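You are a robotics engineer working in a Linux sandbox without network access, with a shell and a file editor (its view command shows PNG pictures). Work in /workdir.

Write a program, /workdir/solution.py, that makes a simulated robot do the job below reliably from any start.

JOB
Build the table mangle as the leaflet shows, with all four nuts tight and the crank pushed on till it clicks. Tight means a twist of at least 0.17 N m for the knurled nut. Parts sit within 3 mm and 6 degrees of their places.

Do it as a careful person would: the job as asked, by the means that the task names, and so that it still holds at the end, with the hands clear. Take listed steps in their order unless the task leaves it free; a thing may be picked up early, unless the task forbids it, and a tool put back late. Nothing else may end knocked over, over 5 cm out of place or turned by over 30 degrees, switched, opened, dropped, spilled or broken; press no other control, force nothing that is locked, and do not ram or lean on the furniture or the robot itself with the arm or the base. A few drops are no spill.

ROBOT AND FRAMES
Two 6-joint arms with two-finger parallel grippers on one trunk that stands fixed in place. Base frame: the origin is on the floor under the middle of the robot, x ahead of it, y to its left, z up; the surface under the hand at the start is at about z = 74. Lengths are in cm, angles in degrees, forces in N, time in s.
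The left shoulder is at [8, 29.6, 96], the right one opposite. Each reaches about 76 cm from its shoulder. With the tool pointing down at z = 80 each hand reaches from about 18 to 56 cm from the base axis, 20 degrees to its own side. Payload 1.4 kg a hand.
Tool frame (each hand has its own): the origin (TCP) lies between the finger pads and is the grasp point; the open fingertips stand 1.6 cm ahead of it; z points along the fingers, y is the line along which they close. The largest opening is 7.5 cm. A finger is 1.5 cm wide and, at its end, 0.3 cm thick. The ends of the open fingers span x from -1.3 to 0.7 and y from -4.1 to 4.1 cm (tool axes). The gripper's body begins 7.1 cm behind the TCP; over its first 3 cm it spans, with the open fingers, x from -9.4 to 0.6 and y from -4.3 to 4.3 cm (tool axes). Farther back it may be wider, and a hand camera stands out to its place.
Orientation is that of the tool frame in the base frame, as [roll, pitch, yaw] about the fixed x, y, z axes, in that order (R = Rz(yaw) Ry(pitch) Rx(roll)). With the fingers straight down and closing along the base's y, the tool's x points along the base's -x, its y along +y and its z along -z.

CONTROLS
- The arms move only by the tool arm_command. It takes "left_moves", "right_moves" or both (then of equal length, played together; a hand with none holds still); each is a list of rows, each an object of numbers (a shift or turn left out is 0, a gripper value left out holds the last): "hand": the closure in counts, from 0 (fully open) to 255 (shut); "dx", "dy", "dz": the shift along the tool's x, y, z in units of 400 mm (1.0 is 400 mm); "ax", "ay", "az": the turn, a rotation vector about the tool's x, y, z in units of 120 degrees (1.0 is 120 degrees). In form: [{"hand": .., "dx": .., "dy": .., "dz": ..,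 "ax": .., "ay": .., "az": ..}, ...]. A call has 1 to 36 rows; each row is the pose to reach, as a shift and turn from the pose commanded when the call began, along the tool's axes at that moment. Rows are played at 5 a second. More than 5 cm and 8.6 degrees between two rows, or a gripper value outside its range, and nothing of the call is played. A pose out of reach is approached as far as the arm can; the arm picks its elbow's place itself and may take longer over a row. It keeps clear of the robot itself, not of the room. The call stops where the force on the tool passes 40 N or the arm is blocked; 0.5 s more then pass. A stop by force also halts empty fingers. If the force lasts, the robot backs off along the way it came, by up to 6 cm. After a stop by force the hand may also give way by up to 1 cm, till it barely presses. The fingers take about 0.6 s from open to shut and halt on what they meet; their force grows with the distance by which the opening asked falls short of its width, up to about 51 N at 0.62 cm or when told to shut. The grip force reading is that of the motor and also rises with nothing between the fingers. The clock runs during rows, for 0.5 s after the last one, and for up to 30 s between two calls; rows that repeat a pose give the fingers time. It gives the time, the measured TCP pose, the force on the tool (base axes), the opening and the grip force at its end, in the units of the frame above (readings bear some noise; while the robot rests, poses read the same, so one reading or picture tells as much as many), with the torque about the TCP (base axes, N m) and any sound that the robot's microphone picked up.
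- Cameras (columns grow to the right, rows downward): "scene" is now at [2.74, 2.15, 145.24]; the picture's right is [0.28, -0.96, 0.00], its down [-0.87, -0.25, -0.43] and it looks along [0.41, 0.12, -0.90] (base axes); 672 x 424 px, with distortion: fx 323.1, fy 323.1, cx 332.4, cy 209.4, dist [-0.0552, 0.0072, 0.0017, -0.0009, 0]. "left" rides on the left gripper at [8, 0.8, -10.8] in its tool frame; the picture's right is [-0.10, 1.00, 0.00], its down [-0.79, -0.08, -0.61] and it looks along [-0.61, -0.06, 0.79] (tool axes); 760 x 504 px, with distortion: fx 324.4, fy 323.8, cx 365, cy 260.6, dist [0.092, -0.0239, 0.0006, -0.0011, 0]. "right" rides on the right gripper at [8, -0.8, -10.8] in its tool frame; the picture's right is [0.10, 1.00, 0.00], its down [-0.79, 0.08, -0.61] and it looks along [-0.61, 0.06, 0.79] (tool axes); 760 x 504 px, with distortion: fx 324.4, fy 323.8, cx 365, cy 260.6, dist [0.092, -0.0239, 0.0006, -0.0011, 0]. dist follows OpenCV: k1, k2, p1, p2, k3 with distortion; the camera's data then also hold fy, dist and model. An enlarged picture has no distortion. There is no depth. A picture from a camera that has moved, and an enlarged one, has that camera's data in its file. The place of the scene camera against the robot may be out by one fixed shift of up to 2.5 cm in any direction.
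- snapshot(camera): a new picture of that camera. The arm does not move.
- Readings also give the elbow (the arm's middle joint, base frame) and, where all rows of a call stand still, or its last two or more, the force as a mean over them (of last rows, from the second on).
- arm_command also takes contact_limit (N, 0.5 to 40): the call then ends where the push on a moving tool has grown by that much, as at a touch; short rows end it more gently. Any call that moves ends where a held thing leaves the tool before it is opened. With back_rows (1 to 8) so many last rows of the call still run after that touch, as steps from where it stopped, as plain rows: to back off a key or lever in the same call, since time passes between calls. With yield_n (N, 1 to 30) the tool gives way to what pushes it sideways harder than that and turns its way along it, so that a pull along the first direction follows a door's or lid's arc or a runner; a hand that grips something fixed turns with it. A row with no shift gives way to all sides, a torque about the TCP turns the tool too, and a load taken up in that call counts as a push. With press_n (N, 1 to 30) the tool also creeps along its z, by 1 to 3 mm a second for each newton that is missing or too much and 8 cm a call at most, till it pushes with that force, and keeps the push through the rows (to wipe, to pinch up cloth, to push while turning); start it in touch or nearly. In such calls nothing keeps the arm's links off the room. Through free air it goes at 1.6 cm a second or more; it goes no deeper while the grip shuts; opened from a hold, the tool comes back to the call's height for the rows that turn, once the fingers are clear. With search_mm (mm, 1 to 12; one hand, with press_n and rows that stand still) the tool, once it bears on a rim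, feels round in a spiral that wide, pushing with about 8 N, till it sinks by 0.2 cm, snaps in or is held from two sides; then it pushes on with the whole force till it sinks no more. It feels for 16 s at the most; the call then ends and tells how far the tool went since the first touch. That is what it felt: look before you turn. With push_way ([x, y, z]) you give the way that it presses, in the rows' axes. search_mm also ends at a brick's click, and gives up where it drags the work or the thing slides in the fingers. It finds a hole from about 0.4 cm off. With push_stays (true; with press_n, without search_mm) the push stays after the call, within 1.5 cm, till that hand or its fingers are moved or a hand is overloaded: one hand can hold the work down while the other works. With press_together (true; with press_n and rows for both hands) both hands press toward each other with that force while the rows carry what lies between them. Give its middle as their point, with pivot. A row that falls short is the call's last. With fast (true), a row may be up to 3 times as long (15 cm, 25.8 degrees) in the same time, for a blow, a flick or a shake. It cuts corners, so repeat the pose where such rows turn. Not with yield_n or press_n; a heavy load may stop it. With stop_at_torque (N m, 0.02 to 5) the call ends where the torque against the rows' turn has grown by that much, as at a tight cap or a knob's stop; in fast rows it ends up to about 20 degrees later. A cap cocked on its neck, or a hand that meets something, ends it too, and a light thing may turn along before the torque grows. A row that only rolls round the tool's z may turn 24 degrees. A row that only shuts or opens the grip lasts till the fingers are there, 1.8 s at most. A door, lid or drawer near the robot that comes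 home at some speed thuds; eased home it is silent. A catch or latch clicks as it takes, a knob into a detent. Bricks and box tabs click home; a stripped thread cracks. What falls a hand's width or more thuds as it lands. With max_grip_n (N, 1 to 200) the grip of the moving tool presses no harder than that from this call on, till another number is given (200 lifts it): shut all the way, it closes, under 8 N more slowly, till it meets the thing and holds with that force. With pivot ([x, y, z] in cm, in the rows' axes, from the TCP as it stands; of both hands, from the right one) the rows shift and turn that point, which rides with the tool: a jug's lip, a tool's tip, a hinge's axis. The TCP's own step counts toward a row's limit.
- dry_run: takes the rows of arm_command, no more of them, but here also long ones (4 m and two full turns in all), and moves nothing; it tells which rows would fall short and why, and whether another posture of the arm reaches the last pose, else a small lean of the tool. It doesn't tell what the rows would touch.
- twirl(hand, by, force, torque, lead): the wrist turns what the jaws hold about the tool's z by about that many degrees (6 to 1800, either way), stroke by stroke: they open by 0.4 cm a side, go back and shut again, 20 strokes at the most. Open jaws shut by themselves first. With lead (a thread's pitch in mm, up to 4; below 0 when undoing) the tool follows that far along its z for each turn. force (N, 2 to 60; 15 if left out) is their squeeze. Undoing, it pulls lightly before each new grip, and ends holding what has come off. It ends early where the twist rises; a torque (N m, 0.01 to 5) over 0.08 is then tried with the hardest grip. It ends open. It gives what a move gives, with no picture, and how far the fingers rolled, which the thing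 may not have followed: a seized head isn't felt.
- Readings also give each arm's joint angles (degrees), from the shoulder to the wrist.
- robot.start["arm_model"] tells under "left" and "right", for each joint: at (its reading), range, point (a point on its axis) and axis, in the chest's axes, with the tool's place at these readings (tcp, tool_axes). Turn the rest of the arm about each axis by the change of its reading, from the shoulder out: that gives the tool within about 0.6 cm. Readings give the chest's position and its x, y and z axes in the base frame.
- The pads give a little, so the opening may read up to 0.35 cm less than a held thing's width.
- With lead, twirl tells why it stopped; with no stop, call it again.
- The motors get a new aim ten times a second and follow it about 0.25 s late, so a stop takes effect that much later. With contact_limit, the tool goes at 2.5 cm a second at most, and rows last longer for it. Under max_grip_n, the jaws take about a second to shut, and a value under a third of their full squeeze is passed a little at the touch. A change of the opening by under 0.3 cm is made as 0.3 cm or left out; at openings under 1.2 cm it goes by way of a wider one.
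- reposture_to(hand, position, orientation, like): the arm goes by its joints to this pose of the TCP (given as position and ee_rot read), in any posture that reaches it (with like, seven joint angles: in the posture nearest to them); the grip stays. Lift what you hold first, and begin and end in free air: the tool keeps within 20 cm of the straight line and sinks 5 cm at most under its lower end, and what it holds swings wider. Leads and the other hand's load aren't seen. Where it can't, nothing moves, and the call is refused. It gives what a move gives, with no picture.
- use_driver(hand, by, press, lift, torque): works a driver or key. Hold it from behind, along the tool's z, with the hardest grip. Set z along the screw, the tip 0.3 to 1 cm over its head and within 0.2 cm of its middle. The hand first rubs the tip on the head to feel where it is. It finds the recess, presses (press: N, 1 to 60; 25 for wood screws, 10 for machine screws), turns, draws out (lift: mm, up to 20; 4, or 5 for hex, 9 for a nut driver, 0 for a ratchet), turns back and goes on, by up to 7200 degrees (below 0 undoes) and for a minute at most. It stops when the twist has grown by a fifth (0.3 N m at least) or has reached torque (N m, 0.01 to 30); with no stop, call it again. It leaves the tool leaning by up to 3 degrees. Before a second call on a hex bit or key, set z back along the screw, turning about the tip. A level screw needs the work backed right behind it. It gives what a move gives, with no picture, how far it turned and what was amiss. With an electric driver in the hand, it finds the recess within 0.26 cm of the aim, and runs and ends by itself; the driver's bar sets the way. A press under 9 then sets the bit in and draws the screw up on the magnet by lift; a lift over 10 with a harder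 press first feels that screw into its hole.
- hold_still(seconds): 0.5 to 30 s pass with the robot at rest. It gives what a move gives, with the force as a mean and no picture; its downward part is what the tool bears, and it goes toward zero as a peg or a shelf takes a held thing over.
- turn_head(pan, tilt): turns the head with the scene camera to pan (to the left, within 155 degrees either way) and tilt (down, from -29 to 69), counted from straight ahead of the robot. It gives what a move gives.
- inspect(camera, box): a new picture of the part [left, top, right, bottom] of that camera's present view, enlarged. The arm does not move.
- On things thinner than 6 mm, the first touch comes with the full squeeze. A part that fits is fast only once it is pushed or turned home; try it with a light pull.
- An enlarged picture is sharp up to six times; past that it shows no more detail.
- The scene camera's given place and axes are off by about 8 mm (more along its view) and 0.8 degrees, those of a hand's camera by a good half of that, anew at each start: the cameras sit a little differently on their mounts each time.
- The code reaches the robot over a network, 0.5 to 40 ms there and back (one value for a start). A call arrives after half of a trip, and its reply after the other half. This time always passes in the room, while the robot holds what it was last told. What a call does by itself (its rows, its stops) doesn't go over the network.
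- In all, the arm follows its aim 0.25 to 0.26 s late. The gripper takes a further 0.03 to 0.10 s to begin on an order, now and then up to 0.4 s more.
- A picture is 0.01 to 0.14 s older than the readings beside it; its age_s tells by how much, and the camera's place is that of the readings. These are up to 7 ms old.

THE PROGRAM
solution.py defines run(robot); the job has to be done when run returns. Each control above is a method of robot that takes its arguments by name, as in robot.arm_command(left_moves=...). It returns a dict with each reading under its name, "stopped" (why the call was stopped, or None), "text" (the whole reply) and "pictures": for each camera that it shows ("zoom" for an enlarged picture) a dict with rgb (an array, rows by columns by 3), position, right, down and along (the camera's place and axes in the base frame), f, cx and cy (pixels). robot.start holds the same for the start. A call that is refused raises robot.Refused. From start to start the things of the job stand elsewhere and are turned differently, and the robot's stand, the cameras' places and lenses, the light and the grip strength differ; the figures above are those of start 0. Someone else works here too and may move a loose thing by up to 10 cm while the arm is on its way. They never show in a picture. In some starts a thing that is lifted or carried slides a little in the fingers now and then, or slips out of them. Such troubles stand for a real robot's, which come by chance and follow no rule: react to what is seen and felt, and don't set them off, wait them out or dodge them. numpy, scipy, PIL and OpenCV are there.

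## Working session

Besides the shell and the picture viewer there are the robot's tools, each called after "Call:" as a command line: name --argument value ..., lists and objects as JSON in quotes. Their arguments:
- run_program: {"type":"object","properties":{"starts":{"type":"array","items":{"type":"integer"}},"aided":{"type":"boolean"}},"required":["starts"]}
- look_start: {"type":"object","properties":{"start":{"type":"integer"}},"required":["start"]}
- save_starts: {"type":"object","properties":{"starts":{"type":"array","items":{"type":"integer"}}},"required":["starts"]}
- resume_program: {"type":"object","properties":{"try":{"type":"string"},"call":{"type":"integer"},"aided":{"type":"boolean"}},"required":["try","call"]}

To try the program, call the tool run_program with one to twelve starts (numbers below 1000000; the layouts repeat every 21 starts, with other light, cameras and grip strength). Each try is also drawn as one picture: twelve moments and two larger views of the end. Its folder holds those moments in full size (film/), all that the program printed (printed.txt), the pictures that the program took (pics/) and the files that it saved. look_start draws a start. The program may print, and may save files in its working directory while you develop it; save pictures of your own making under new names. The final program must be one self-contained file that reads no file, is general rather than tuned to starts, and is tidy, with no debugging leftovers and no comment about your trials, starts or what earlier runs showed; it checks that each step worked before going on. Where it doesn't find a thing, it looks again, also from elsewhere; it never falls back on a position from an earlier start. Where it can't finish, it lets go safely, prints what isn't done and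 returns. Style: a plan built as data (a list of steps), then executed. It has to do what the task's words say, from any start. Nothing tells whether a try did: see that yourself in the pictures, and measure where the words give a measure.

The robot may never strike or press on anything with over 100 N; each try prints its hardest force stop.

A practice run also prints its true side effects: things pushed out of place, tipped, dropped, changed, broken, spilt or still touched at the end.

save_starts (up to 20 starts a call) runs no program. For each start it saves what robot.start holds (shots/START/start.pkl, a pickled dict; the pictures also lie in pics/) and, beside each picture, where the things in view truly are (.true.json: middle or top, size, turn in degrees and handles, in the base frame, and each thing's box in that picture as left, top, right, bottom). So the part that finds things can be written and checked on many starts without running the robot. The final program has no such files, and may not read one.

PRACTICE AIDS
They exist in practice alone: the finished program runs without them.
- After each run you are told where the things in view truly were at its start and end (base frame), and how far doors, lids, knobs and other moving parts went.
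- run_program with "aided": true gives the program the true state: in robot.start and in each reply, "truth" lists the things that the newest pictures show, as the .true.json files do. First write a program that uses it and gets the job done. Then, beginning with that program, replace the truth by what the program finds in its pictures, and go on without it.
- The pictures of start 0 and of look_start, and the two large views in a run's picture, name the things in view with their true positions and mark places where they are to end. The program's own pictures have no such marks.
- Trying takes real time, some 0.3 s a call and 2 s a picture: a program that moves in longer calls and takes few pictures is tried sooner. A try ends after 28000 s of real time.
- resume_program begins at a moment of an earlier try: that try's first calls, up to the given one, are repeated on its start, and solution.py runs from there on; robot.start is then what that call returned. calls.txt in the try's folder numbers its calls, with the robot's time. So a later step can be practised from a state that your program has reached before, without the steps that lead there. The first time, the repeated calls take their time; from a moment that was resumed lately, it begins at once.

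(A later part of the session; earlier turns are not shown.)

View /workdir/pics/m.png

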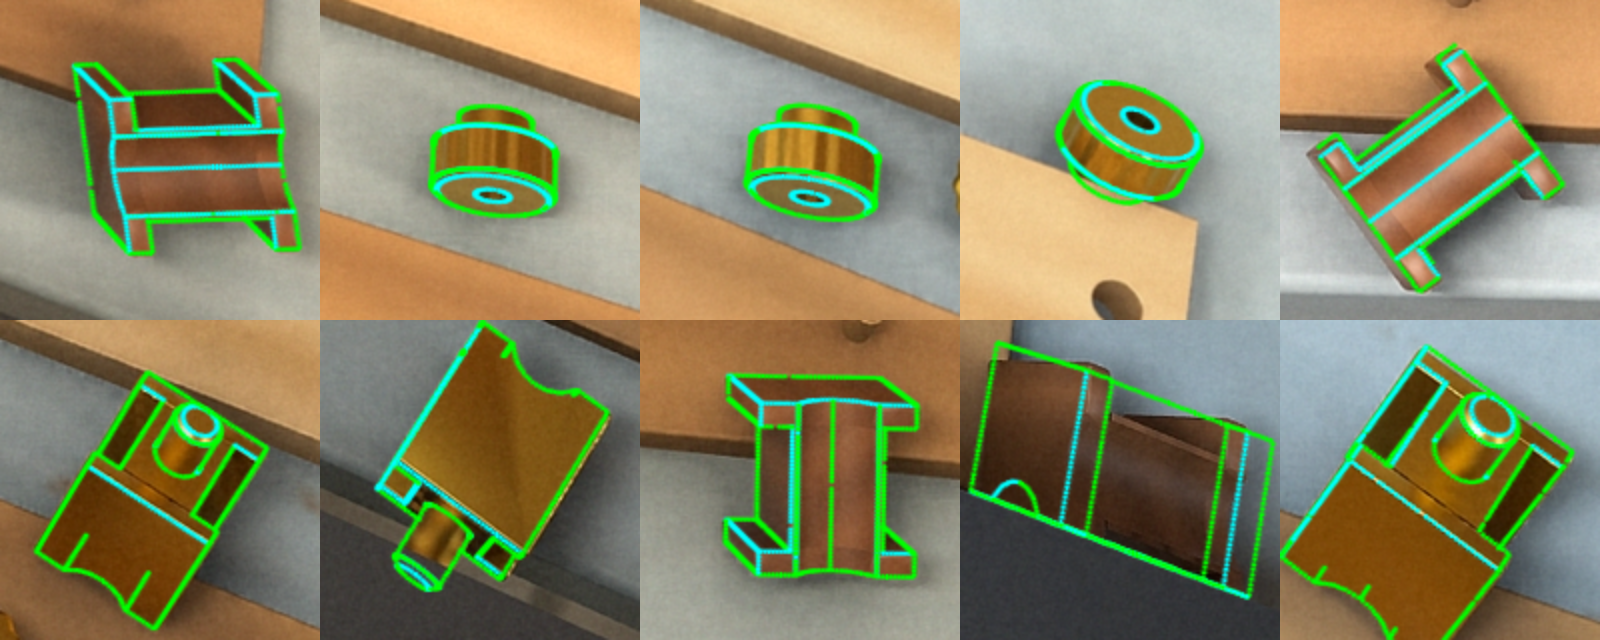

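```bash
cd /workdir/dev; wc -l *.py | tail -50; cat geo.py kin.py parts.py
```

```text
    18 e2.py
    23 e3.py
     9 e4.py
    14 e5.py
     5 e6.py
    16 e7.py
     4 ed.py
   121 find.py
    15 g1.py
    56 g2.py
   428 geo.py
   287 job.py
    20 k0.py
    10 k1.py
   106 kin.py
    99 lib0.py
   219 look.py
    21 m1.py
    13 m2.py
    10 mont.py
    46 p1.py
   173 parts.py
     3 parts0.py
    11 q1.py
    10 q10.py
    24 q11.py
    10 q12.py
    32 q13.py
    24 q14.py
    13 q2.py
     8 q3.py
    28 q4.py
    14 q5.py
    33 q6.py
     6 q7.py
    26 q8.py
     9 q9.py
    20 s1.py
     9 s2.py
    22 s3.py
    17 s4.py
    24 s5.py
    10 s6.py
   269 see.py
   293 shop.py
   109 space.py
    15 t1.py
     6 t2.py
    21 t3.py
  3547 total
import copy
import math
import cv2
import numpy as np
from scipy.spatial.transform import Rotation

# ---------------------------------------------------------------- poses

def unit(v):
    v = np.asarray(v, float)
    return v / np.maximum(np.linalg.norm(v, axis=-1, keepdims=True), 1e-12)


def rot(v):
    return cv2.Rodrigues(np.array(v, float))[0]


def rvec(R):
    return Rotation.from_matrix(R[..., :3, :3]).as_rotvec()


def pose(R=None, p=(0, 0, 0)):
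    T = np.eye(4)
    if R is not None:
        T[:3, :3] = R[:3, :3]
    T[:3, 3] = p
    return T


def shift(x=0., y=0., z=0.):
    return pose(None, (x, y, z))


def turn_x(deg):
    return pose(rot([math.radians(deg), 0, 0]))


def turn_y(deg):
    return pose(rot([0, math.radians(deg), 0]))


def turn_z(deg):
    return pose(rot([0, 0, math.radians(deg)]))


def inv(T):
    out = np.array(T, float)
    out[..., :3, :3] = np.swapaxes(T[..., :3, :3], -1, -2)
    out[..., :3, 3:] = -out[..., :3, :3] @ T[..., :3, 3:]
    return out


def apply(T, X):
    """Points carried by a pose, or by each of a stack of poses."""
    X = np.asarray(X, float)
    return X @ np.swapaxes(T[..., :3, :3], -1, -2) + (T[..., None, :3, 3] if X.ndim > 1 else T[..., :3, 3])


def twist(v):
    """Pose from a shift (cm) and a rotation vector (rad)."""
    return pose(rot(v[3:6]), v[:3])


def untwist(T):
    return np.concatenate([T[..., :3, 3], rvec(T)], -1)


def adjoint(T):
    """Carries a small twist from the frame T into the frame that T is given in."""
    R = T[:3, :3]
    return np.block([[R, np.cross(T[:3, 3], R.T).T], [np.zeros((3, 3)), R]])


def stiffness(shifts, turns, frame=None):
    """Information of a pose known to within these spreads (cm, degrees) along the axes of a frame set in it."""
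    W = np.diag(np.r_[np.broadcast_to(shifts, 3), np.radians(np.broadcast_to(turns, 3))] ** -2.)
    A = np.eye(6) if frame is None else adjoint(inv(frame))
    return A.T @ W @ A


def between(A, B, step, degrees=360.):
    """Evenly spaced poses from A (left out) to B."""
    distance, angle = gap(A, B)
    n = max(1, math.ceil(max(distance / step, angle / degrees)))
    turn, way = rvec(inv(A) @ B), B[:3, 3] - A[:3, 3]
    return np.array([pose(A[:3, :3] @ rot(turn * k / n), A[:3, 3] + way * k / n) for k in range(1, n + 1)])


def gap(A, B):
    """Distance (cm) and angle (degrees) between two poses."""
    cosine = (np.sum(A[:3, :3] * B[:3, :3]) - 1) / 2
    return float(np.linalg.norm(A[:3, 3] - B[:3, 3])), math.degrees(math.acos(min(1., max(-1., cosine))))


def heading(v):
    return math.degrees(math.atan2(v[1], v[0]))


def wrap(deg):
    return (deg + 180) % 360 - 180


# ---------------------------------------------------------------- shapes

class Solid:
    """Convex body spanned between two polygons with the same number of corners."""

    def __init__(self, a, b, tag='', drawn=True):
        a, b = np.asarray(a, float), np.asarray(b, float)
        n = len(a)
        self.tag, self.drawn, self.corners = tag, drawn, np.vstack([a, b])
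        a1, b1 = np.roll(a, -1, 0), np.roll(b, -1, 0)
        normals = unit(np.vstack([np.cross(b1 - a, b - a1), np.cross(a, a1).sum(0), np.cross(b, b1).sum(0)]))
        points = np.vstack([(a + a1 + b + b1) / 4, a.mean(0), b.mean(0)])
        normals *= np.sign(((points - self.corners.mean(0)) * normals).sum(1))[:, None]
        self.planes = np.c_[normals, -(self.corners @ normals.T).max(0)]
        k = np.arange(n)
        self.edges = np.vstack([np.c_[k, (k + 1) % n, k, k * 0 + n],
                                np.c_[k + n, (k + 1) % n + n, k, k * 0 + n + 1],
                                np.c_[k, k + n, k, (k - 1) % n]])

    def moved(self, T):
        a, b = np.split(apply(T, self.corners), 2)
        return Solid(a, b, self.tag, self.drawn)


def section(outline, axis, at):
    return np.insert(np.asarray(outline, float), axis, at, axis=1)


def prism(outline, axis, lo, hi, tag='', drawn=True):
    return Solid(section(outline, axis, lo), section(outline, axis, hi), tag, drawn)


def rectangle(u0, u1, v0, v1):
    return np.array([(u0, v0), (u1, v0), (u1, v1), (u0, v1)], float)


def box(x0, x1, y0, y1, z0, z1, tag='', drawn=True):
    return prism(rectangle(x0, x1, y0, y1), 2, z0, z1, tag, drawn)


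def circle(r, centre=(0, 0), n=32):
    a = np.arange(n) * 2 * np.pi / n
    return np.c_[np.cos(a), np.sin(a)] * r + centre


def rounded(hu, hv, r):
    a = np.radians([q * 90 + k * 15 for q in range(4) for k in range(7)])
    signs = np.repeat([(1, 1), (-1, 1), (-1, -1), (1, -1)], 7, axis=0)
    return signs * (hu - r, hv - r) + np.c_[np.cos(a), np.sin(a)] * r


def cone(axis, centre, r0, r1, lo, hi, tag='', n=32):
    return Solid(section(circle(r0, centre, n), axis, lo), section(circle(r1, centre, n), axis, hi), tag)


def tube(a, b, r):
    across = np.linalg.svd([b - a])[2][1:]
    return Solid(a + circle(r, n=8) @ across, b + circle(r, n=8) @ across, drawn=False)


def rod(axis, centre, r, lo, hi, tag='', bevel=(0, 0), n=32):
    """Cylinder along an axis as a list of solids, with chamfers at its ends."""
    s = np.sign(hi - lo)
    a, b = lo + s * bevel[0], hi - s * bevel[1]
    out = [cone(axis, centre, r, r, a, b, tag, n)]
    if bevel[0]:
        out.append(cone(axis, centre, r - bevel[0], r, lo, a, tag, n))
    if bevel[1]:
        out.append(cone(axis, centre, r, r - bevel[1], b, hi, tag, n))
    return out


def ring(outline, axis, at):
    points = section(outline, axis, at)
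    return np.vstack([points, points[:1]])


class Shape:
    """Union of solids with sample points on its edges; wires are extra lines such as the rims of holes."""

    def __init__(self, solids, wires=(), spacing=0.25, layout=None):
        self.solids = solids
        self.planes = np.vstack([s.planes for s in solids])
        self.first = np.cumsum([0] + [len(s.planes) for s in solids[:-1]])
        self.corners = np.vstack([s.corners for s in solids])
        self.centres = np.array([s.corners.mean(0) for s in solids])
        self.radii = np.array([np.linalg.norm(s.corners - c, axis=1).max() for s, c in zip(solids, self.centres)])
        self.lo, self.hi = self.corners.min(0), self.corners.max(0)
        self.centre = (self.lo + self.hi) / 2
        self.radius = np.linalg.norm(self.corners - self.centre, axis=1).max()
        segments = [np.hstack([s.corners[s.edges[:, 0]], s.corners[s.edges[:, 1]],
                               s.planes[s.edges[:, 2], :3], s.planes[s.edges[:, 3], :3]]) for s in solids if s.drawn]
        segments += [np.hstack([w[:-1], w[1:], np.zeros((len(w) - 1, 6))]) for w in wires]
        tags = [s.tag for s in solids if s.drawn] + ['wire'] * len(wires)
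        tags = np.repeat(tags, [len(s) for s in segments])
        segments = np.vstack(segments) if segments else np.zeros((0, 12))
        a, b, n1, n2 = np.split(segments, 4, axis=1)
        if layout is None:
            length = np.linalg.norm(b - a, axis=1)
            marks = np.arange(spacing / 2, length.sum(), spacing)
            index = np.searchsorted(np.cumsum(length), marks)
            long = np.nonzero(length > 1.5 * spacing)[0]
            counts = np.round(length[long] / spacing).astype(int)
            short = length[index] <= 1.5 * spacing
            along = np.r_[1 - (np.cumsum(length)[index] - marks)[short] / length[index[short]],
                          np.concatenate([(np.arange(c) + 0.5) / c for c in counts] + [[]])]
            index = np.r_[index[short], np.repeat(long, counts)]
            keep = self._exposed(a[index] + along[:, None] * (b - a)[index], unit(b - a)[index], n1[index], n2[index])
            layout = index[keep], along[keep]
        self.layout = index, along = layout
        self.points = a[index] + along[:, None] * (b - a)[index]
        self.tangents, self.n1, self.n2, self.tags = unit(b - a)[index], n1[index], n2[index], tags[index]
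        self.wire = ~self.n1.any(1)
        self.smooth = (self.n1 * self.n2).sum(1) > 0.93

    def _exposed(self, points, tangents, n1, n2):
        """Edge samples that are neither buried nor on a flat seam between two solids."""
        keep = np.ones(len(points), bool)
        smooth = (n1 * n2).sum(1) > 0.93
        keep[smooth] = self.distance(points[smooth] + 0.004 * n1[smooth]) > 0
        sharp = np.nonzero(n1.any(1) & ~smooth)[0]
        u, v = n1[sharp], np.cross(tangents[sharp], n1[sharp])
        filled = sum(self.distance(points[sharp] + 0.02 * (math.cos(a) * u + math.sin(a) * v)) < 0
                     for a in (np.arange(24) + 0.5) * np.pi / 12)
        keep[sharp] = (np.abs(filled - 12) > 1) & (filled < 23)
        return keep

    def distance(self, X):
        """Lower bound of the distance from points to the shape, negative inside."""
        if not len(X):
            return np.zeros(0)
        return np.maximum.reduceat(X @ self.planes[:, :3].T + self.planes[:, 3], self.first, axis=1).min(1)

    def blocks(self, X, eye, grow=-0.015):
        """Which of the points are hidden from the eye by this shape."""
        hidden = np.zeros(len(X), bool)
        ray = eye - X
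        reach = (ray * ray).sum(1)
        for solid, centre, radius in zip(self.solids, self.centres, self.radii):
            t = np.clip(((centre - X) * ray).sum(1) / reach, 0, 1)
            near = np.nonzero((np.linalg.norm(X + t[:, None] * ray - centre, axis=1) < radius + abs(grow)) & ~hidden)[0]
            if len(near):
                d = X[near] @ solid.planes[:, :3].T + solid.planes[:, 3] - grow
                rate = ray[near] @ solid.planes[:, :3].T
                rate[rate == 0] = 1e-12
                t = -d / rate
                hidden[near] = np.where(rate < 0, t, 0).max(1).clip(0) < np.where(rate > 0, t, 1).min(1).clip(None, 1)
        return hidden

    def outline(self, eye):
        """Indices of the edge samples in sight of the eye, and which of them lie on a silhouette."""
        view = eye - self.points
        f1, f2 = (view * self.n1).sum(1) > 0, (view * self.n2).sum(1) > 0
        index = np.nonzero(self.wire | (f1 != f2) | (f1 & f2 & ~self.smooth))[0]
        index = index[~self.blocks(self.points[index], eye)]
        return index, (f1 != f2)[index]


# ---------------------------------------------------------------- pictures

class View:
    """A picture without lens distortion and the pose of its camera."""

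    def __init__(self, picture, T=None):
        self.rgb = np.ascontiguousarray(picture['rgb'])
        self.f, self.c = float(picture['f']), np.array([picture['cx'], picture['cy']], float)
        self.size = np.array(self.rgb.shape[1::-1])
        self.valid = np.ones(self.rgb.shape[:2], np.uint8)
        if picture.get('dist') is not None:
            K = np.array([[self.f, 0, self.c[0]], [0, picture.get('fy', self.f), self.c[1]], [0, 0, 1]])
            straight = np.array([[self.f, 0, self.c[0]], [0, self.f, self.c[1]], [0, 0, 1]])
            maps = cv2.initUndistortRectifyMap(K, np.array(picture['dist'], float), None, straight,
                                               tuple(map(int, self.size)), cv2.CV_32FC1)
            self.rgb = cv2.remap(self.rgb, *maps, cv2.INTER_LINEAR, borderMode=cv2.BORDER_REPLICATE)
            self.valid = cv2.remap(self.valid, *maps, cv2.INTER_NEAREST)
        axes = np.array([picture['right'], picture['down'], picture['along']], float).T
        self.T = pose(Rotation.from_matrix(axes).as_matrix(), picture['position']) if T is None else T
        self.cover, self._smoothed, self.glare = [], {}, cv2.blur(self.rgb, (5, 5))[..., :2].min(2) > 248

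    def shrunk(self, factor):
        """The same view with fewer pixels."""
        if factor > 0.9:
            return self
        size = tuple(int(n) for n in self.size * factor)
        ratio, out = np.array(size) / self.size, copy.copy(self)
        out.rgb, out.valid, glare = (cv2.resize(a, size, interpolation=cv2.INTER_AREA)
                                     for a in (self.rgb, self.valid, self.glare.astype(np.uint8)))
        out.f, out.c, out.size = self.f * ratio.mean(), (self.c + 0.5) * ratio - 0.5, np.array(size)
        out.glare, out._smoothed = glare > 0, {}
        return out

    def pixels(self, Y):
        """Pixels of points given in the camera's frame."""
        return Y[..., :2] / np.maximum(Y[..., 2:], 0.3) * self.f + self.c

    def project(self, X):
        return self.pixels(apply(inv(self.T), X))

    def inside(self, uv, border=2):
        ok = ((uv >= border) & (uv < self.size - 1 - border)).all(-1)
        ij = np.clip(uv, 0, self.size - 1).astype(int)
        return ok & (self.valid[ij[..., 1], ij[..., 0]] > 0)

    def on_plane(self, uv, z):
        """Where the rays of pixels meet the level plane at height z."""
        uv = np.asarray(uv, float)
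        ray = np.concatenate([(uv - self.c) / self.f, np.ones(uv.shape[:-1] + (1,))], -1) @ self.T[:3, :3].T
        return self.T[:3, 3] + ray * ((z - self.T[2, 3]) / np.minimum(ray[..., 2:], -1e-3))

    def tones(self, blur):
        """Log brightness and two log colour ratios, smoothed."""
        if blur not in self._smoothed:
            log = np.log(cv2.GaussianBlur(self.rgb.astype(np.float32), (0, 0), blur) + 14)
            mix = np.array([[0.35, 0.45, 0.2], [1.1, -1.1, 0], [0.45, 0.45, -0.9]], np.float32)
            self._smoothed[blur] = log @ mix.T
        return self._smoothed[blur]

    def mask(self, shape, T):
        """Silhouette of a shape at the pose T."""
        out = np.zeros(self.rgb.shape[:2], np.uint8)
        M = inv(self.T) @ T
        for solid in shape.solids:
            Y = apply(M, solid.corners)
            if Y[:, 2].max() > 0.5:
                cv2.fillConvexPoly(out, cv2.convexHull(np.round(self.pixels(Y) * 8).astype(np.int32)), 1, shift=3)
        return out


def sample(image, uv):
    uv = uv.astype(np.float32)
    return cv2.remap(image, uv[..., 0], uv[..., 1], cv2.INTER_LINEAR, borderMode=cv2.BORDER_REPLICATE)


class Trace:
    """The edges of a shape in one view, each with the image edges found across it."""

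    def __init__(self, view, shape, T, reach, cover=(), most=500):
        M = inv(view.T) @ T
        index, contour = shape.outline(inv(M)[:3, 3])
        Y = apply(M, shape.points[index])
        uv = view.pixels(Y)
        step = view.pixels(Y + 0.05 * shape.tangents[index] @ M[:3, :3].T) - uv
< truncated lines 396-482 >
...- the arms

SIDES = {'left': 1, 'right': -1}
RANGES = np.array([[-148, 173], [-88, 118], [2, 175], [-88, 88], [2, 178], [-118, 118]], float)
UPPER_ARM, FOREARM, WRIST = 26.4, math.hypot(24.5, 6), 7.4
TOOL_DOWN = pose(np.diag([-1., 1, -1]))
FULL_OPENING, TIP = 7.5, 1.55
# Cross sections of a finger: z, back edge x, inner and outer y counted from the pad.
FINGER = [(1.47, -0.1, 0, 0.2), (1.45, -0.39, 0, 0.25), (0.6, -1.19, 0, 0.39), (-0.4, -2.04, 0, 0.58),
          (-1.4, -2.87, 0, 0.81), (-2.2, -3.66, 0.1, 1.12), (-3.1, -4.5, 0.15, 1.52), (-4.2, -5.91, 0.25, 1.98),
          (-5.1, -8.2, 0.29, 2.34)]
FINGER_FRONT = 0.64


def foot(side):
    """Where the arm's first axis stands, at the shoulder's height."""
    return np.array([6., 30 * SIDES[side], 96])


def tool(yaw=0., lean=0., roll=0., at=(0, 0, 0)):
    """Tool pose: fingers down, leaned forward about the closing line, rolled sideways, then yawed."""
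    return shift(*at) @ turn_z(yaw) @ turn_y(-lean) @ turn_x(roll) @ TOOL_DOWN


def spin(axis, angle):
    R = np.zeros(np.shape(angle) + (3, 3))
    i, j = (axis + 1) % 3, (axis + 2) % 3
    R[..., axis, axis] = 1
    R[..., i, i] = R[..., j, j] = np.cos(angle)
    R[..., j, i] = np.sin(angle)
    R[..., i, j] = -R[..., j, i]
    return R


def chain(side, q):
    """Tool poses for joint angles in degrees (any leading shape), and centres of balls that wrap the arm."""
    s, a = SIDES[side], np.radians(q)
    base = spin(2, -s * a[..., 0])
    upper = base @ spin(1, a[..., 1])
    fore = upper @ spin(1, a[..., 2])
    wrist = fore @ spin(1, a[..., 3])
    R = wrist @ spin(0, -s * a[..., 4]) @ spin(1, a[..., 5]) @ np.array([[1., 0, 0], [0, 0, -s], [0, s, 0]])
    elbow = foot(side) + 2 * base[..., 0] + UPPER_ARM * upper[..., 2]
    fourth = elbow + fore @ np.array([-6, 0, 24.5])
    fifth = fourth + WRIST * wrist[..., 2]
    T = np.zeros(R.shape[:-2] + (4, 4))
    T[..., :3, :3], T[..., :3, 3], T[..., 3, 3] = R, fifth + R @ np.array([4.4, 0, 16.63]), 1
    balls = [elbow, fourth, fifth, fifth - 3.5 * wrist[..., 0], fifth - 7 * wrist[..., 0]]
    balls += [elbow + fore @ np.array([-6, 0, k]) for k in (6., 12., 18.)] + [elbow - 9 * upper[..., 2]]
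    return T, np.stack(balls, -2)


def solve_joints(side, T):
    """Joint angles for tool poses (any leading shape), and the room left to the nearest limit in degrees."""
    s = SIDES[side]
    x, z = T[..., :3, 0], T[..., :3, 2]
    wrist = T[..., :3, 3] - 16.63 * z - 4.4 * x - foot(side)
    azimuth = np.arctan2(wrist[..., 1], wrist[..., 0])
    out = np.stack([np.cos(azimuth), np.sin(azimuth), 0 * azimuth], -1)
    across = np.stack([-np.sin(azimuth), np.cos(azimuth), 0 * azimuth], -1)
    pitch = np.arctan2((z * out).sum(-1), z[..., 2])
    r = np.hypot(wrist[..., 0], wrist[..., 1]) - 2 - WRIST * np.sin(pitch)
    h = wrist[..., 2] - WRIST * np.cos(pitch)
    span = np.hypot(r, h)
    bend = np.arccos(np.clip((span ** 2 - UPPER_ARM ** 2 - FOREARM ** 2) / (2 * UPPER_ARM * FOREARM), -1, 1))
    q2 = np.arctan2(r, h) - np.arctan2(FOREARM * np.sin(bend), UPPER_ARM + FOREARM * np.cos(bend))
    q3 = bend + math.atan2(6, 24.5)
    x0 = out * np.cos(pitch)[..., None] - np.sin(pitch)[..., None] * (0, 0, 1)
    q6 = -s * np.arctan2((np.cross(x0, x) * z).sum(-1), (x0 * x).sum(-1))
    q5 = np.arccos(np.clip(-s * (z * across).sum(-1), -1, 1))
    q = wrap(np.degrees(np.stack([-s * azimuth, q2, q3, pitch - q2 - q3, q5, q6], -1)))
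    room = np.minimum(q - RANGES[:, 0], RANGES[:, 1] - q).min(-1)
    return q, np.minimum(room, 8 * (UPPER_ARM + FOREARM - span))


def fingers(opening):
    solids = []
    for s in (1, -1):
        cuts = [section(rectangle(back, FINGER_FRONT, s * (opening / 2 + inner), s * (opening / 2 + outer)), 2, z)
                for z, back, inner, outer in FINGER]
        solids += [Solid(a, b, 'finger') for a, b in zip(cuts, cuts[1:])]
        solids.append(box(-9.4, 0.64, s * (opening / 2 + 0.3), s * (opening / 2 + 2.5), -6.6, -5.1, 'finger', False))
    solids.append(box(-9.4, 0.64, -4.3, 4.3, -8.6, -6.4, drawn=False))
    return solids


def skin(solids, spacing):
    """Points that cover the surfaces of some solids."""
    points = []
    for solid in solids:
        a, b = np.split(solid.corners, 2)
        size = [np.linalg.norm(d, axis=-1).max() for d in (b - a, np.roll(solid.corners, 1, 0)[1:len(a)] - a[1:],
                                                           np.diff(b, axis=0))]
        for t in np.linspace(0, 1, math.ceil(size[0] / spacing) + 1):
            rim = a + t * (b - a)
            inward = np.linalg.norm(rim - rim.mean(0), axis=1).max()
            for k in np.linspace(1, 0, math.ceil(inward / spacing) + 1) if t in (0, 1) else [1]:
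                loop = rim.mean(0) + k * (rim - rim.mean(0))
                u = np.linspace(0, 1, math.ceil(2 * k * max(size[1:]) / spacing) + 1)[:, None, None]
                points.append((loop + u * (np.roll(loop, 1, 0) - loop)).reshape(-1, 3))
    points = np.vstack(points)
    cells = np.round(points / spacing).astype(int)
    outermost = np.argsort(-np.linalg.norm(points - points.mean(0), axis=1))
    return points[outermost[np.unique(cells[outermost], axis=0, return_index=True)[1]]]
from kin import *
from functools import lru_cache

# ---------------------------------------------------------------- the parts

TABLE = 74.
CHEEK, STUD, BOARD_PEG = 12.5, 2.9, 7.
BASE_TOP, SLOT_FLOOR, BRACKET_TOP, POST_TOP, SPACER_TOP, STUD_TOP = 1.4, 5.6, 8.39, 16.25, 19.31, 21.4
HALF_TURN = [np.eye(4), turn_z(180)]


def frame_shape():
    solids = [prism(rounded(14.95, 7.43, 2), 2, 0.4, BASE_TOP, 'base')]
    for sx in (1, -1):
        x = sx * CHEEK
        solids.append(prism([(-6.16, BASE_TOP), (6.16, BASE_TOP), (4, SLOT_FLOOR), (-4, SLOT_FLOOR)], 0, x - 0.97, x + 0.97))
        for sy in (1, -1):
            post = [(0.9, SLOT_FLOOR), (4, SLOT_FLOOR), (4, 15.84), (3.7, POST_TOP), (1.12, POST_TOP), (0.9, 15.86)]
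            bracket = [(4, 3.67), (9.38, 7.78), (9.38, BRACKET_TOP), (4, BRACKET_TOP)]
            solids.append(prism(np.array(post) * (sy, 1), 0, x - 0.97, x + 0.97))
            solids.append(prism(np.array(bracket) * (sy, 1), 0, x - 0.78, x + 0.78))
            solids += rod(2, (x, sy * STUD), 0.65, POST_TOP, SPACER_TOP, 'spacer')
            solids += rod(2, (x, sy * STUD), 0.29, SPACER_TOP, STUD_TOP, 'stud', (0, 0.1))
            solids += rod(2, (x, sy * BOARD_PEG), 0.37, BRACKET_TOP, 9.89, 'peg', (0, 0.14))
    return Shape(solids, spacing=0.2)


def bearing_solids(back, face):
    """Block with two flanges and a round seat in one face."""
    r, depth = 0.83, 0.37
    ys = np.linspace(-1, 1, 7) * math.sqrt(r * r - (r - depth) ** 2)
    zs = np.r_[face, face - np.sign(face - back) * (np.sqrt(r * r - ys ** 2) - r + depth), face]
    solids = []
    for x0, x1, half in ((-1.07, 1.07, 0.79), (1.07, 1.47, 1.33), (-1.47, -1.07, 1.33)):
        y = np.r_[-half, ys, half]
        solids += [prism([(y[i], back), (y[i + 1], back), (y[i + 1], zs[i + 1]), (y[i], zs[i])], 0, x0, x1)
                   for i in range(8)]
    return solids


def roller_shape(long_end):
    solids = rod(0, (0, 0), 2.5, -10.8, 10.8, 'body', (0.2, 0.2)) + rod(0, (0, 0), 0.8, -10.8, -14.4, 'shaft', (0, 0.12))
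    if long_end:
        solids += rod(0, (0, 0), 0.8, 10.8, 15.1, 'shaft') + rod(0, (0, 0), 0.6, 15.1, 17.2, 'shaft', (0, 0.12))
    else:
        solids += rod(0, (0, 0), 0.8, 10.8, 14.4, 'shaft', (0, 0.12))
    return Shape(solids, [ring(circle(1.7), 0, s * 10.8) for s in (1, -1)], spacing=0.2)


def rail_shape():
    x = np.linspace(-11.4, 11.4, 17)
    arch = np.r_[np.c_[x, 3.8 - 2.93 * (x / 11.4) ** 2], [(11.4, 0), (-11.4, 0)]]
    solids = [box(s * 11.4, s * 13.8, -4.1, 4.1, 0, 0.76, 'plate') for s in (1, -1)] + [prism(arch, 1, -0.72, 0.72)]
    holes = [ring(circle(0.36, (a * CHEEK, b * STUD)), 2, 0.76) for a in (1, -1) for b in (1, -1)]
    return Shape(solids, holes, spacing=0.15)


def pan_shape():
    wall = Solid(section(rounded(9.8, 2.55, 0.75), 2, 0), section(rounded(10, 2.75, 0.75), 2, 2))
    return Shape([wall], [ring(rounded(9.8, 2.55, 0.55), 2, 2)], spacing=0.15)


def nut_shape():
    solids = rod(2, (0, 0), 0.71, 0, 0.55) + rod(2, (0, 0), 1.17, 0.55, 1.6, bevel=(0.05, 0.1))
    return Shape(solids, [ring(circle(0.33), 2, z) for z in (0, 1.6)], spacing=0.06)


def board_shape():
    holes = [ring(circle(0.44, (s * CHEEK, 0)), 2, 1.2) for s in (1, -1)]
    return Shape([box(-13.8, 13.8, -2.4, 2.4, 0, 1.2)], holes, spacing=0.15)


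def crank_shape():
    arm = [(0.79, -1), (0.79, -6.08), (0, -6.63), (-0.79, -6.08), (-0.79, -1)]
    handle = [(2.9, 0.75), (3.4, 1.12), (5., 1.05), (7.7, 1.27), (8.85, 1.27), (9.45, 0.75)]
    solids = rod(0, (0, 0), 1.28, 0, 2.92, bevel=(0.06, 0.06)) + [prism(arm, 0, 2.25, 2.89)]
    solids += [cone(0, (0, -5.7), r0, r1, x0, x1, 'handle') for (x0, r0), (x1, r1) in zip(handle, handle[1:])]
    return Shape(solids, [ring(circle(0.74), 0, 0), ring(circle(1.28), 0, 2.12)], spacing=0.1)


def pinches(centres, closing, width, leans, depths=(0.65,), cost=0.):
    """Grips as (tool pose in the part's frame, width, cost). closing turns the tool about the centre."""
    return [(shift(*centre) @ closing @ tool(0, lean) @ shift(0.05, 0, -depth), width, cost + 0.3 * i + 0.4 * j)
            for i, centre in enumerate(centres) for lean in leans for j, depth in enumerate(depths)]


@lru_cache(None)
def finger_skin(opening):
    return skin([s for s in fingers(opening) if s.tag == 'finger'], 0.6)


def set_down(shape, T):
    """A pose shifted so that the shape stands on the level plane with its middle over the origin."""
    return shift(*-apply(T, shape.centre)[:2], -apply(T, shape.corners)[:, 2].min()) @ T


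class Kind:
    """A sort of thing: its shape and paint, the turns that leave it unchanged, its grips and how it can lie."""

    def __init__(self, name, count, shape, paint, turns, grips=(), ups=((0, 0, 1),), spare=1.6, force=200):
        self.name, self.count, self.shape, self.paint, self.turns = name, count, shape, paint, np.array(turns)
        grips = [g for g in grips if shape.distance(apply(g[0], finger_skin(g[1] + 0.4))).min() > 0]
        self.grips, self.widths, self.costs = (np.array([g[k] for g in grips]) for k in range(3))
        self.spare, self.force, self.small = spare, force, shape.radius < 4
        self.skin = skin(shape.solids, 0.9)
        self.rests = [set_down(shape, pose(Rotation.align_vectors([(0, 0, 1)], [up])[0].as_matrix())) for up in unit(ups)]
        self.stands = [T for T in self.rests if np.abs(T[2, :3]).max() > 0.99]

    def yaws(self, rest, step):
        """Headings that all give a different look in one way of lying."""
        same = sum(abs((rest @ T @ inv(rest))[2, 2] - 1) < 1e-6 for T in self.turns)
        return np.linspace(0, 360 / same, math.ceil(360 / same / step), endpoint=False) if same < 8 else [0.]


ANY_LEAN, SOME_LEAN = range(-165, 181, 15), range(-30, 46, 5)
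ABOUT_X, ABOUT_Z = [turn_x(a) for a in range(0, 360, 15)], [turn_z(a) for a in range(0, 360, 15)]
ALONG = [(x, 0) for x in (0, 2, -2, 4, -4)]
STRAIGHT, ACROSS = np.eye(4), turn_z(90)
BLOCK_UPS = [(0, 0, 1), (0, 1, 0), (1, 0, 0)]
WOOD_HEIGHT = 2.2
TURNED_OVER = shift(z=WOOD_HEIGHT) @ turn_x(180)

FRAME = Kind('frame', 1, frame_shape(), 'red', HALF_TURN,
             [g for s in (1, -1) for g in
              pinches([(CHEEK, s * 2.4, z) for z in (9, 12, 14.5)], ACROSS, 2., range(-80, 81, 10), (0.,)) +
              pinches([(CHEEK, s * 7, 6.8)], ACROSS, 1.6, range(-80, 81, 10), (0.3,)) +
              pinches([(CHEEK, s * 2.43, z) for z in (9, 12, 14.5)], STRAIGHT, 3.1, range(-80, 81, 10), (0.2,), 0.5)],
             spare=1.2)
PAN = Kind('drip pan', 1, pan_shape(), 'white', HALF_TURN,
           pinches([(x, y, 1.2) for x, y in ALONG], STRAIGHT, 5.4, SOME_LEAN), spare=1.8, force=20)
WOOD = Kind('wooden bearing', 2, Shape(bearing_solids(0, WOOD_HEIGHT), spacing=0.07), 'brown', HALF_TURN,
            pinches([(0, 0, 1.3), (0, 0, 1.65), (0, 0, 0.9)], ACROSS, 3., ANY_LEAN, (0.65, 1.)) +
            pinches([(1.1, 0, 1.1)], STRAIGHT, 2.8, ANY_LEAN, (0.65, 1.), 1.), BLOCK_UPS)
BRASS = Kind('brass bearing', 2, Shape(bearing_solids(3.03, 0.05) + rod(2, (0, 0), 0.46, 3.03, 4.23, bevel=(0, 0.12)), spacing=0.07),
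             'brass', HALF_TURN, pinches([(0, 0, 2.), (0, 0, 2.4), (0, 0, 1.5)], ACROSS, 3., ANY_LEAN, (0.65, 1.)) +
             pinches([(1.1, 0, 1.6)], STRAIGHT, 2.8, ANY_LEAN, (0.65, 1.), 1.), BLOCK_UPS)
DRIVE_ROLLER = Kind('drive roller', 1, roller_shape(True), 'black', ABOUT_X,
                    pinches([(x, 0, 0) for x in (0.3, 1.8, -1.2)], STRAIGHT, 5., SOME_LEAN, (0.,)))
TOP_ROLLER = Kind('top roller', 1, roller_shape(False), 'cream', ABOUT_X + [turn_z(180) @ T for T in ABOUT_X],
                  pinches([(x, 0, 0) for x in (0, 1.5, -1.5)], STRAIGHT, 5., SOME_LEAN, (0.,)))
SPRING = Kind('spring', 2, Shape(rod(2, (0, 0), 0.88, 0, 2.6, bevel=(0.07, 0.07)), [ring(circle(0.61), 2, z) for z in (0, 2.6)], spacing=0.06),
              'steel', ABOUT_Z + [shift(z=2.6) @ turn_x(180) @ T for T in ABOUT_Z],
              [g for lean in (*range(-90, 91, 15), 23) for g in
               pinches([(0, 0, 1.7), (0, 0, 1.3)], STRAIGHT, 1.8, [lean], (0.5, 0.9), min(3, ((lean - 38) / 12) ** 2))],
              [(0, 0, 1), (1, 0, 0)])
RAIL = Kind('top rail', 1, rail_shape(), 'red', HALF_TURN,
            pinches([(x, y, 2.7) for x, y in ALONG], STRAIGHT, 1.45, SOME_LEAN))
NUT = Kind('knurled nut', 4, nut_shape(), 'brass', ABOUT_Z, pinches([(0, 0, 1.1)], STRAIGHT, 2.35, (*ANY_LEAN, 8, 22), (0.6, 0.85)),
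           [(0, 0, 1), (0.47, 0, 0.88), (1, 0, 0), (0, 0, -1)])
BOARD = Kind('feed board', 2, board_shape(), 'pine', HALF_TURN,
             pinches([(x, y, 0.75) for x, y in ALONG], STRAIGHT, 4.8, SOME_LEAN, (0.95, 1.25)))
CRANK = Kind('crank', 1, crank_shape(), 'black', [np.eye(4)],
             [g for a in (90, -90) for flip in HALF_TURN
              for g in pinches([(x, 0, -5.7) for x in (6.2, 5, 8)], turn_x(a) @ flip, 2.3, SOME_LEAN, (0.6,))], [(0, 1, 0), (0, -1, 0)])
PARTS = [FRAME, RAIL, DRIVE_ROLLER, TOP_ROLLER, BOARD, PAN, CRANK, BRASS, NUT, WOOD, SPRING]

PEG_BOARD = Kind('peg board', 1, Shape([box(-13, 13, -4.9, 4.9, 0, 0.9)]), 'oak', HALF_TURN)
CRADLE = Kind('cradle', 1, Shape([box(-6.4, 6.4, -7.7, 7.7, 0, 0.9), box(-5.8, 5.8, -7, 7, 0.9, 1.2, drawn=False)]),
              'brown', HALF_TURN)
LEAFLET = Kind('leaflet', 1, Shape([prism([(0, 0), (15, 26.1), (15.1, 26.1), (20, 0)], 1, -21, 21)], spacing=0.5),
               'cream', [np.eye(4)])
FIXTURES = [LEAFLET, PEG_BOARD, CRADLE]


class Thing:
    """A thing in the room. A fitted part has a place in the frame's coordinates and moves with it."""

    def __init__(self, kind, T, score=0.):
        self.kind, self.shape, self.T, self.score, self.place = kind, kind.shape, T, score, None

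    @property
    def centre(self):
        return apply(self.T, self.shape.centre)
```

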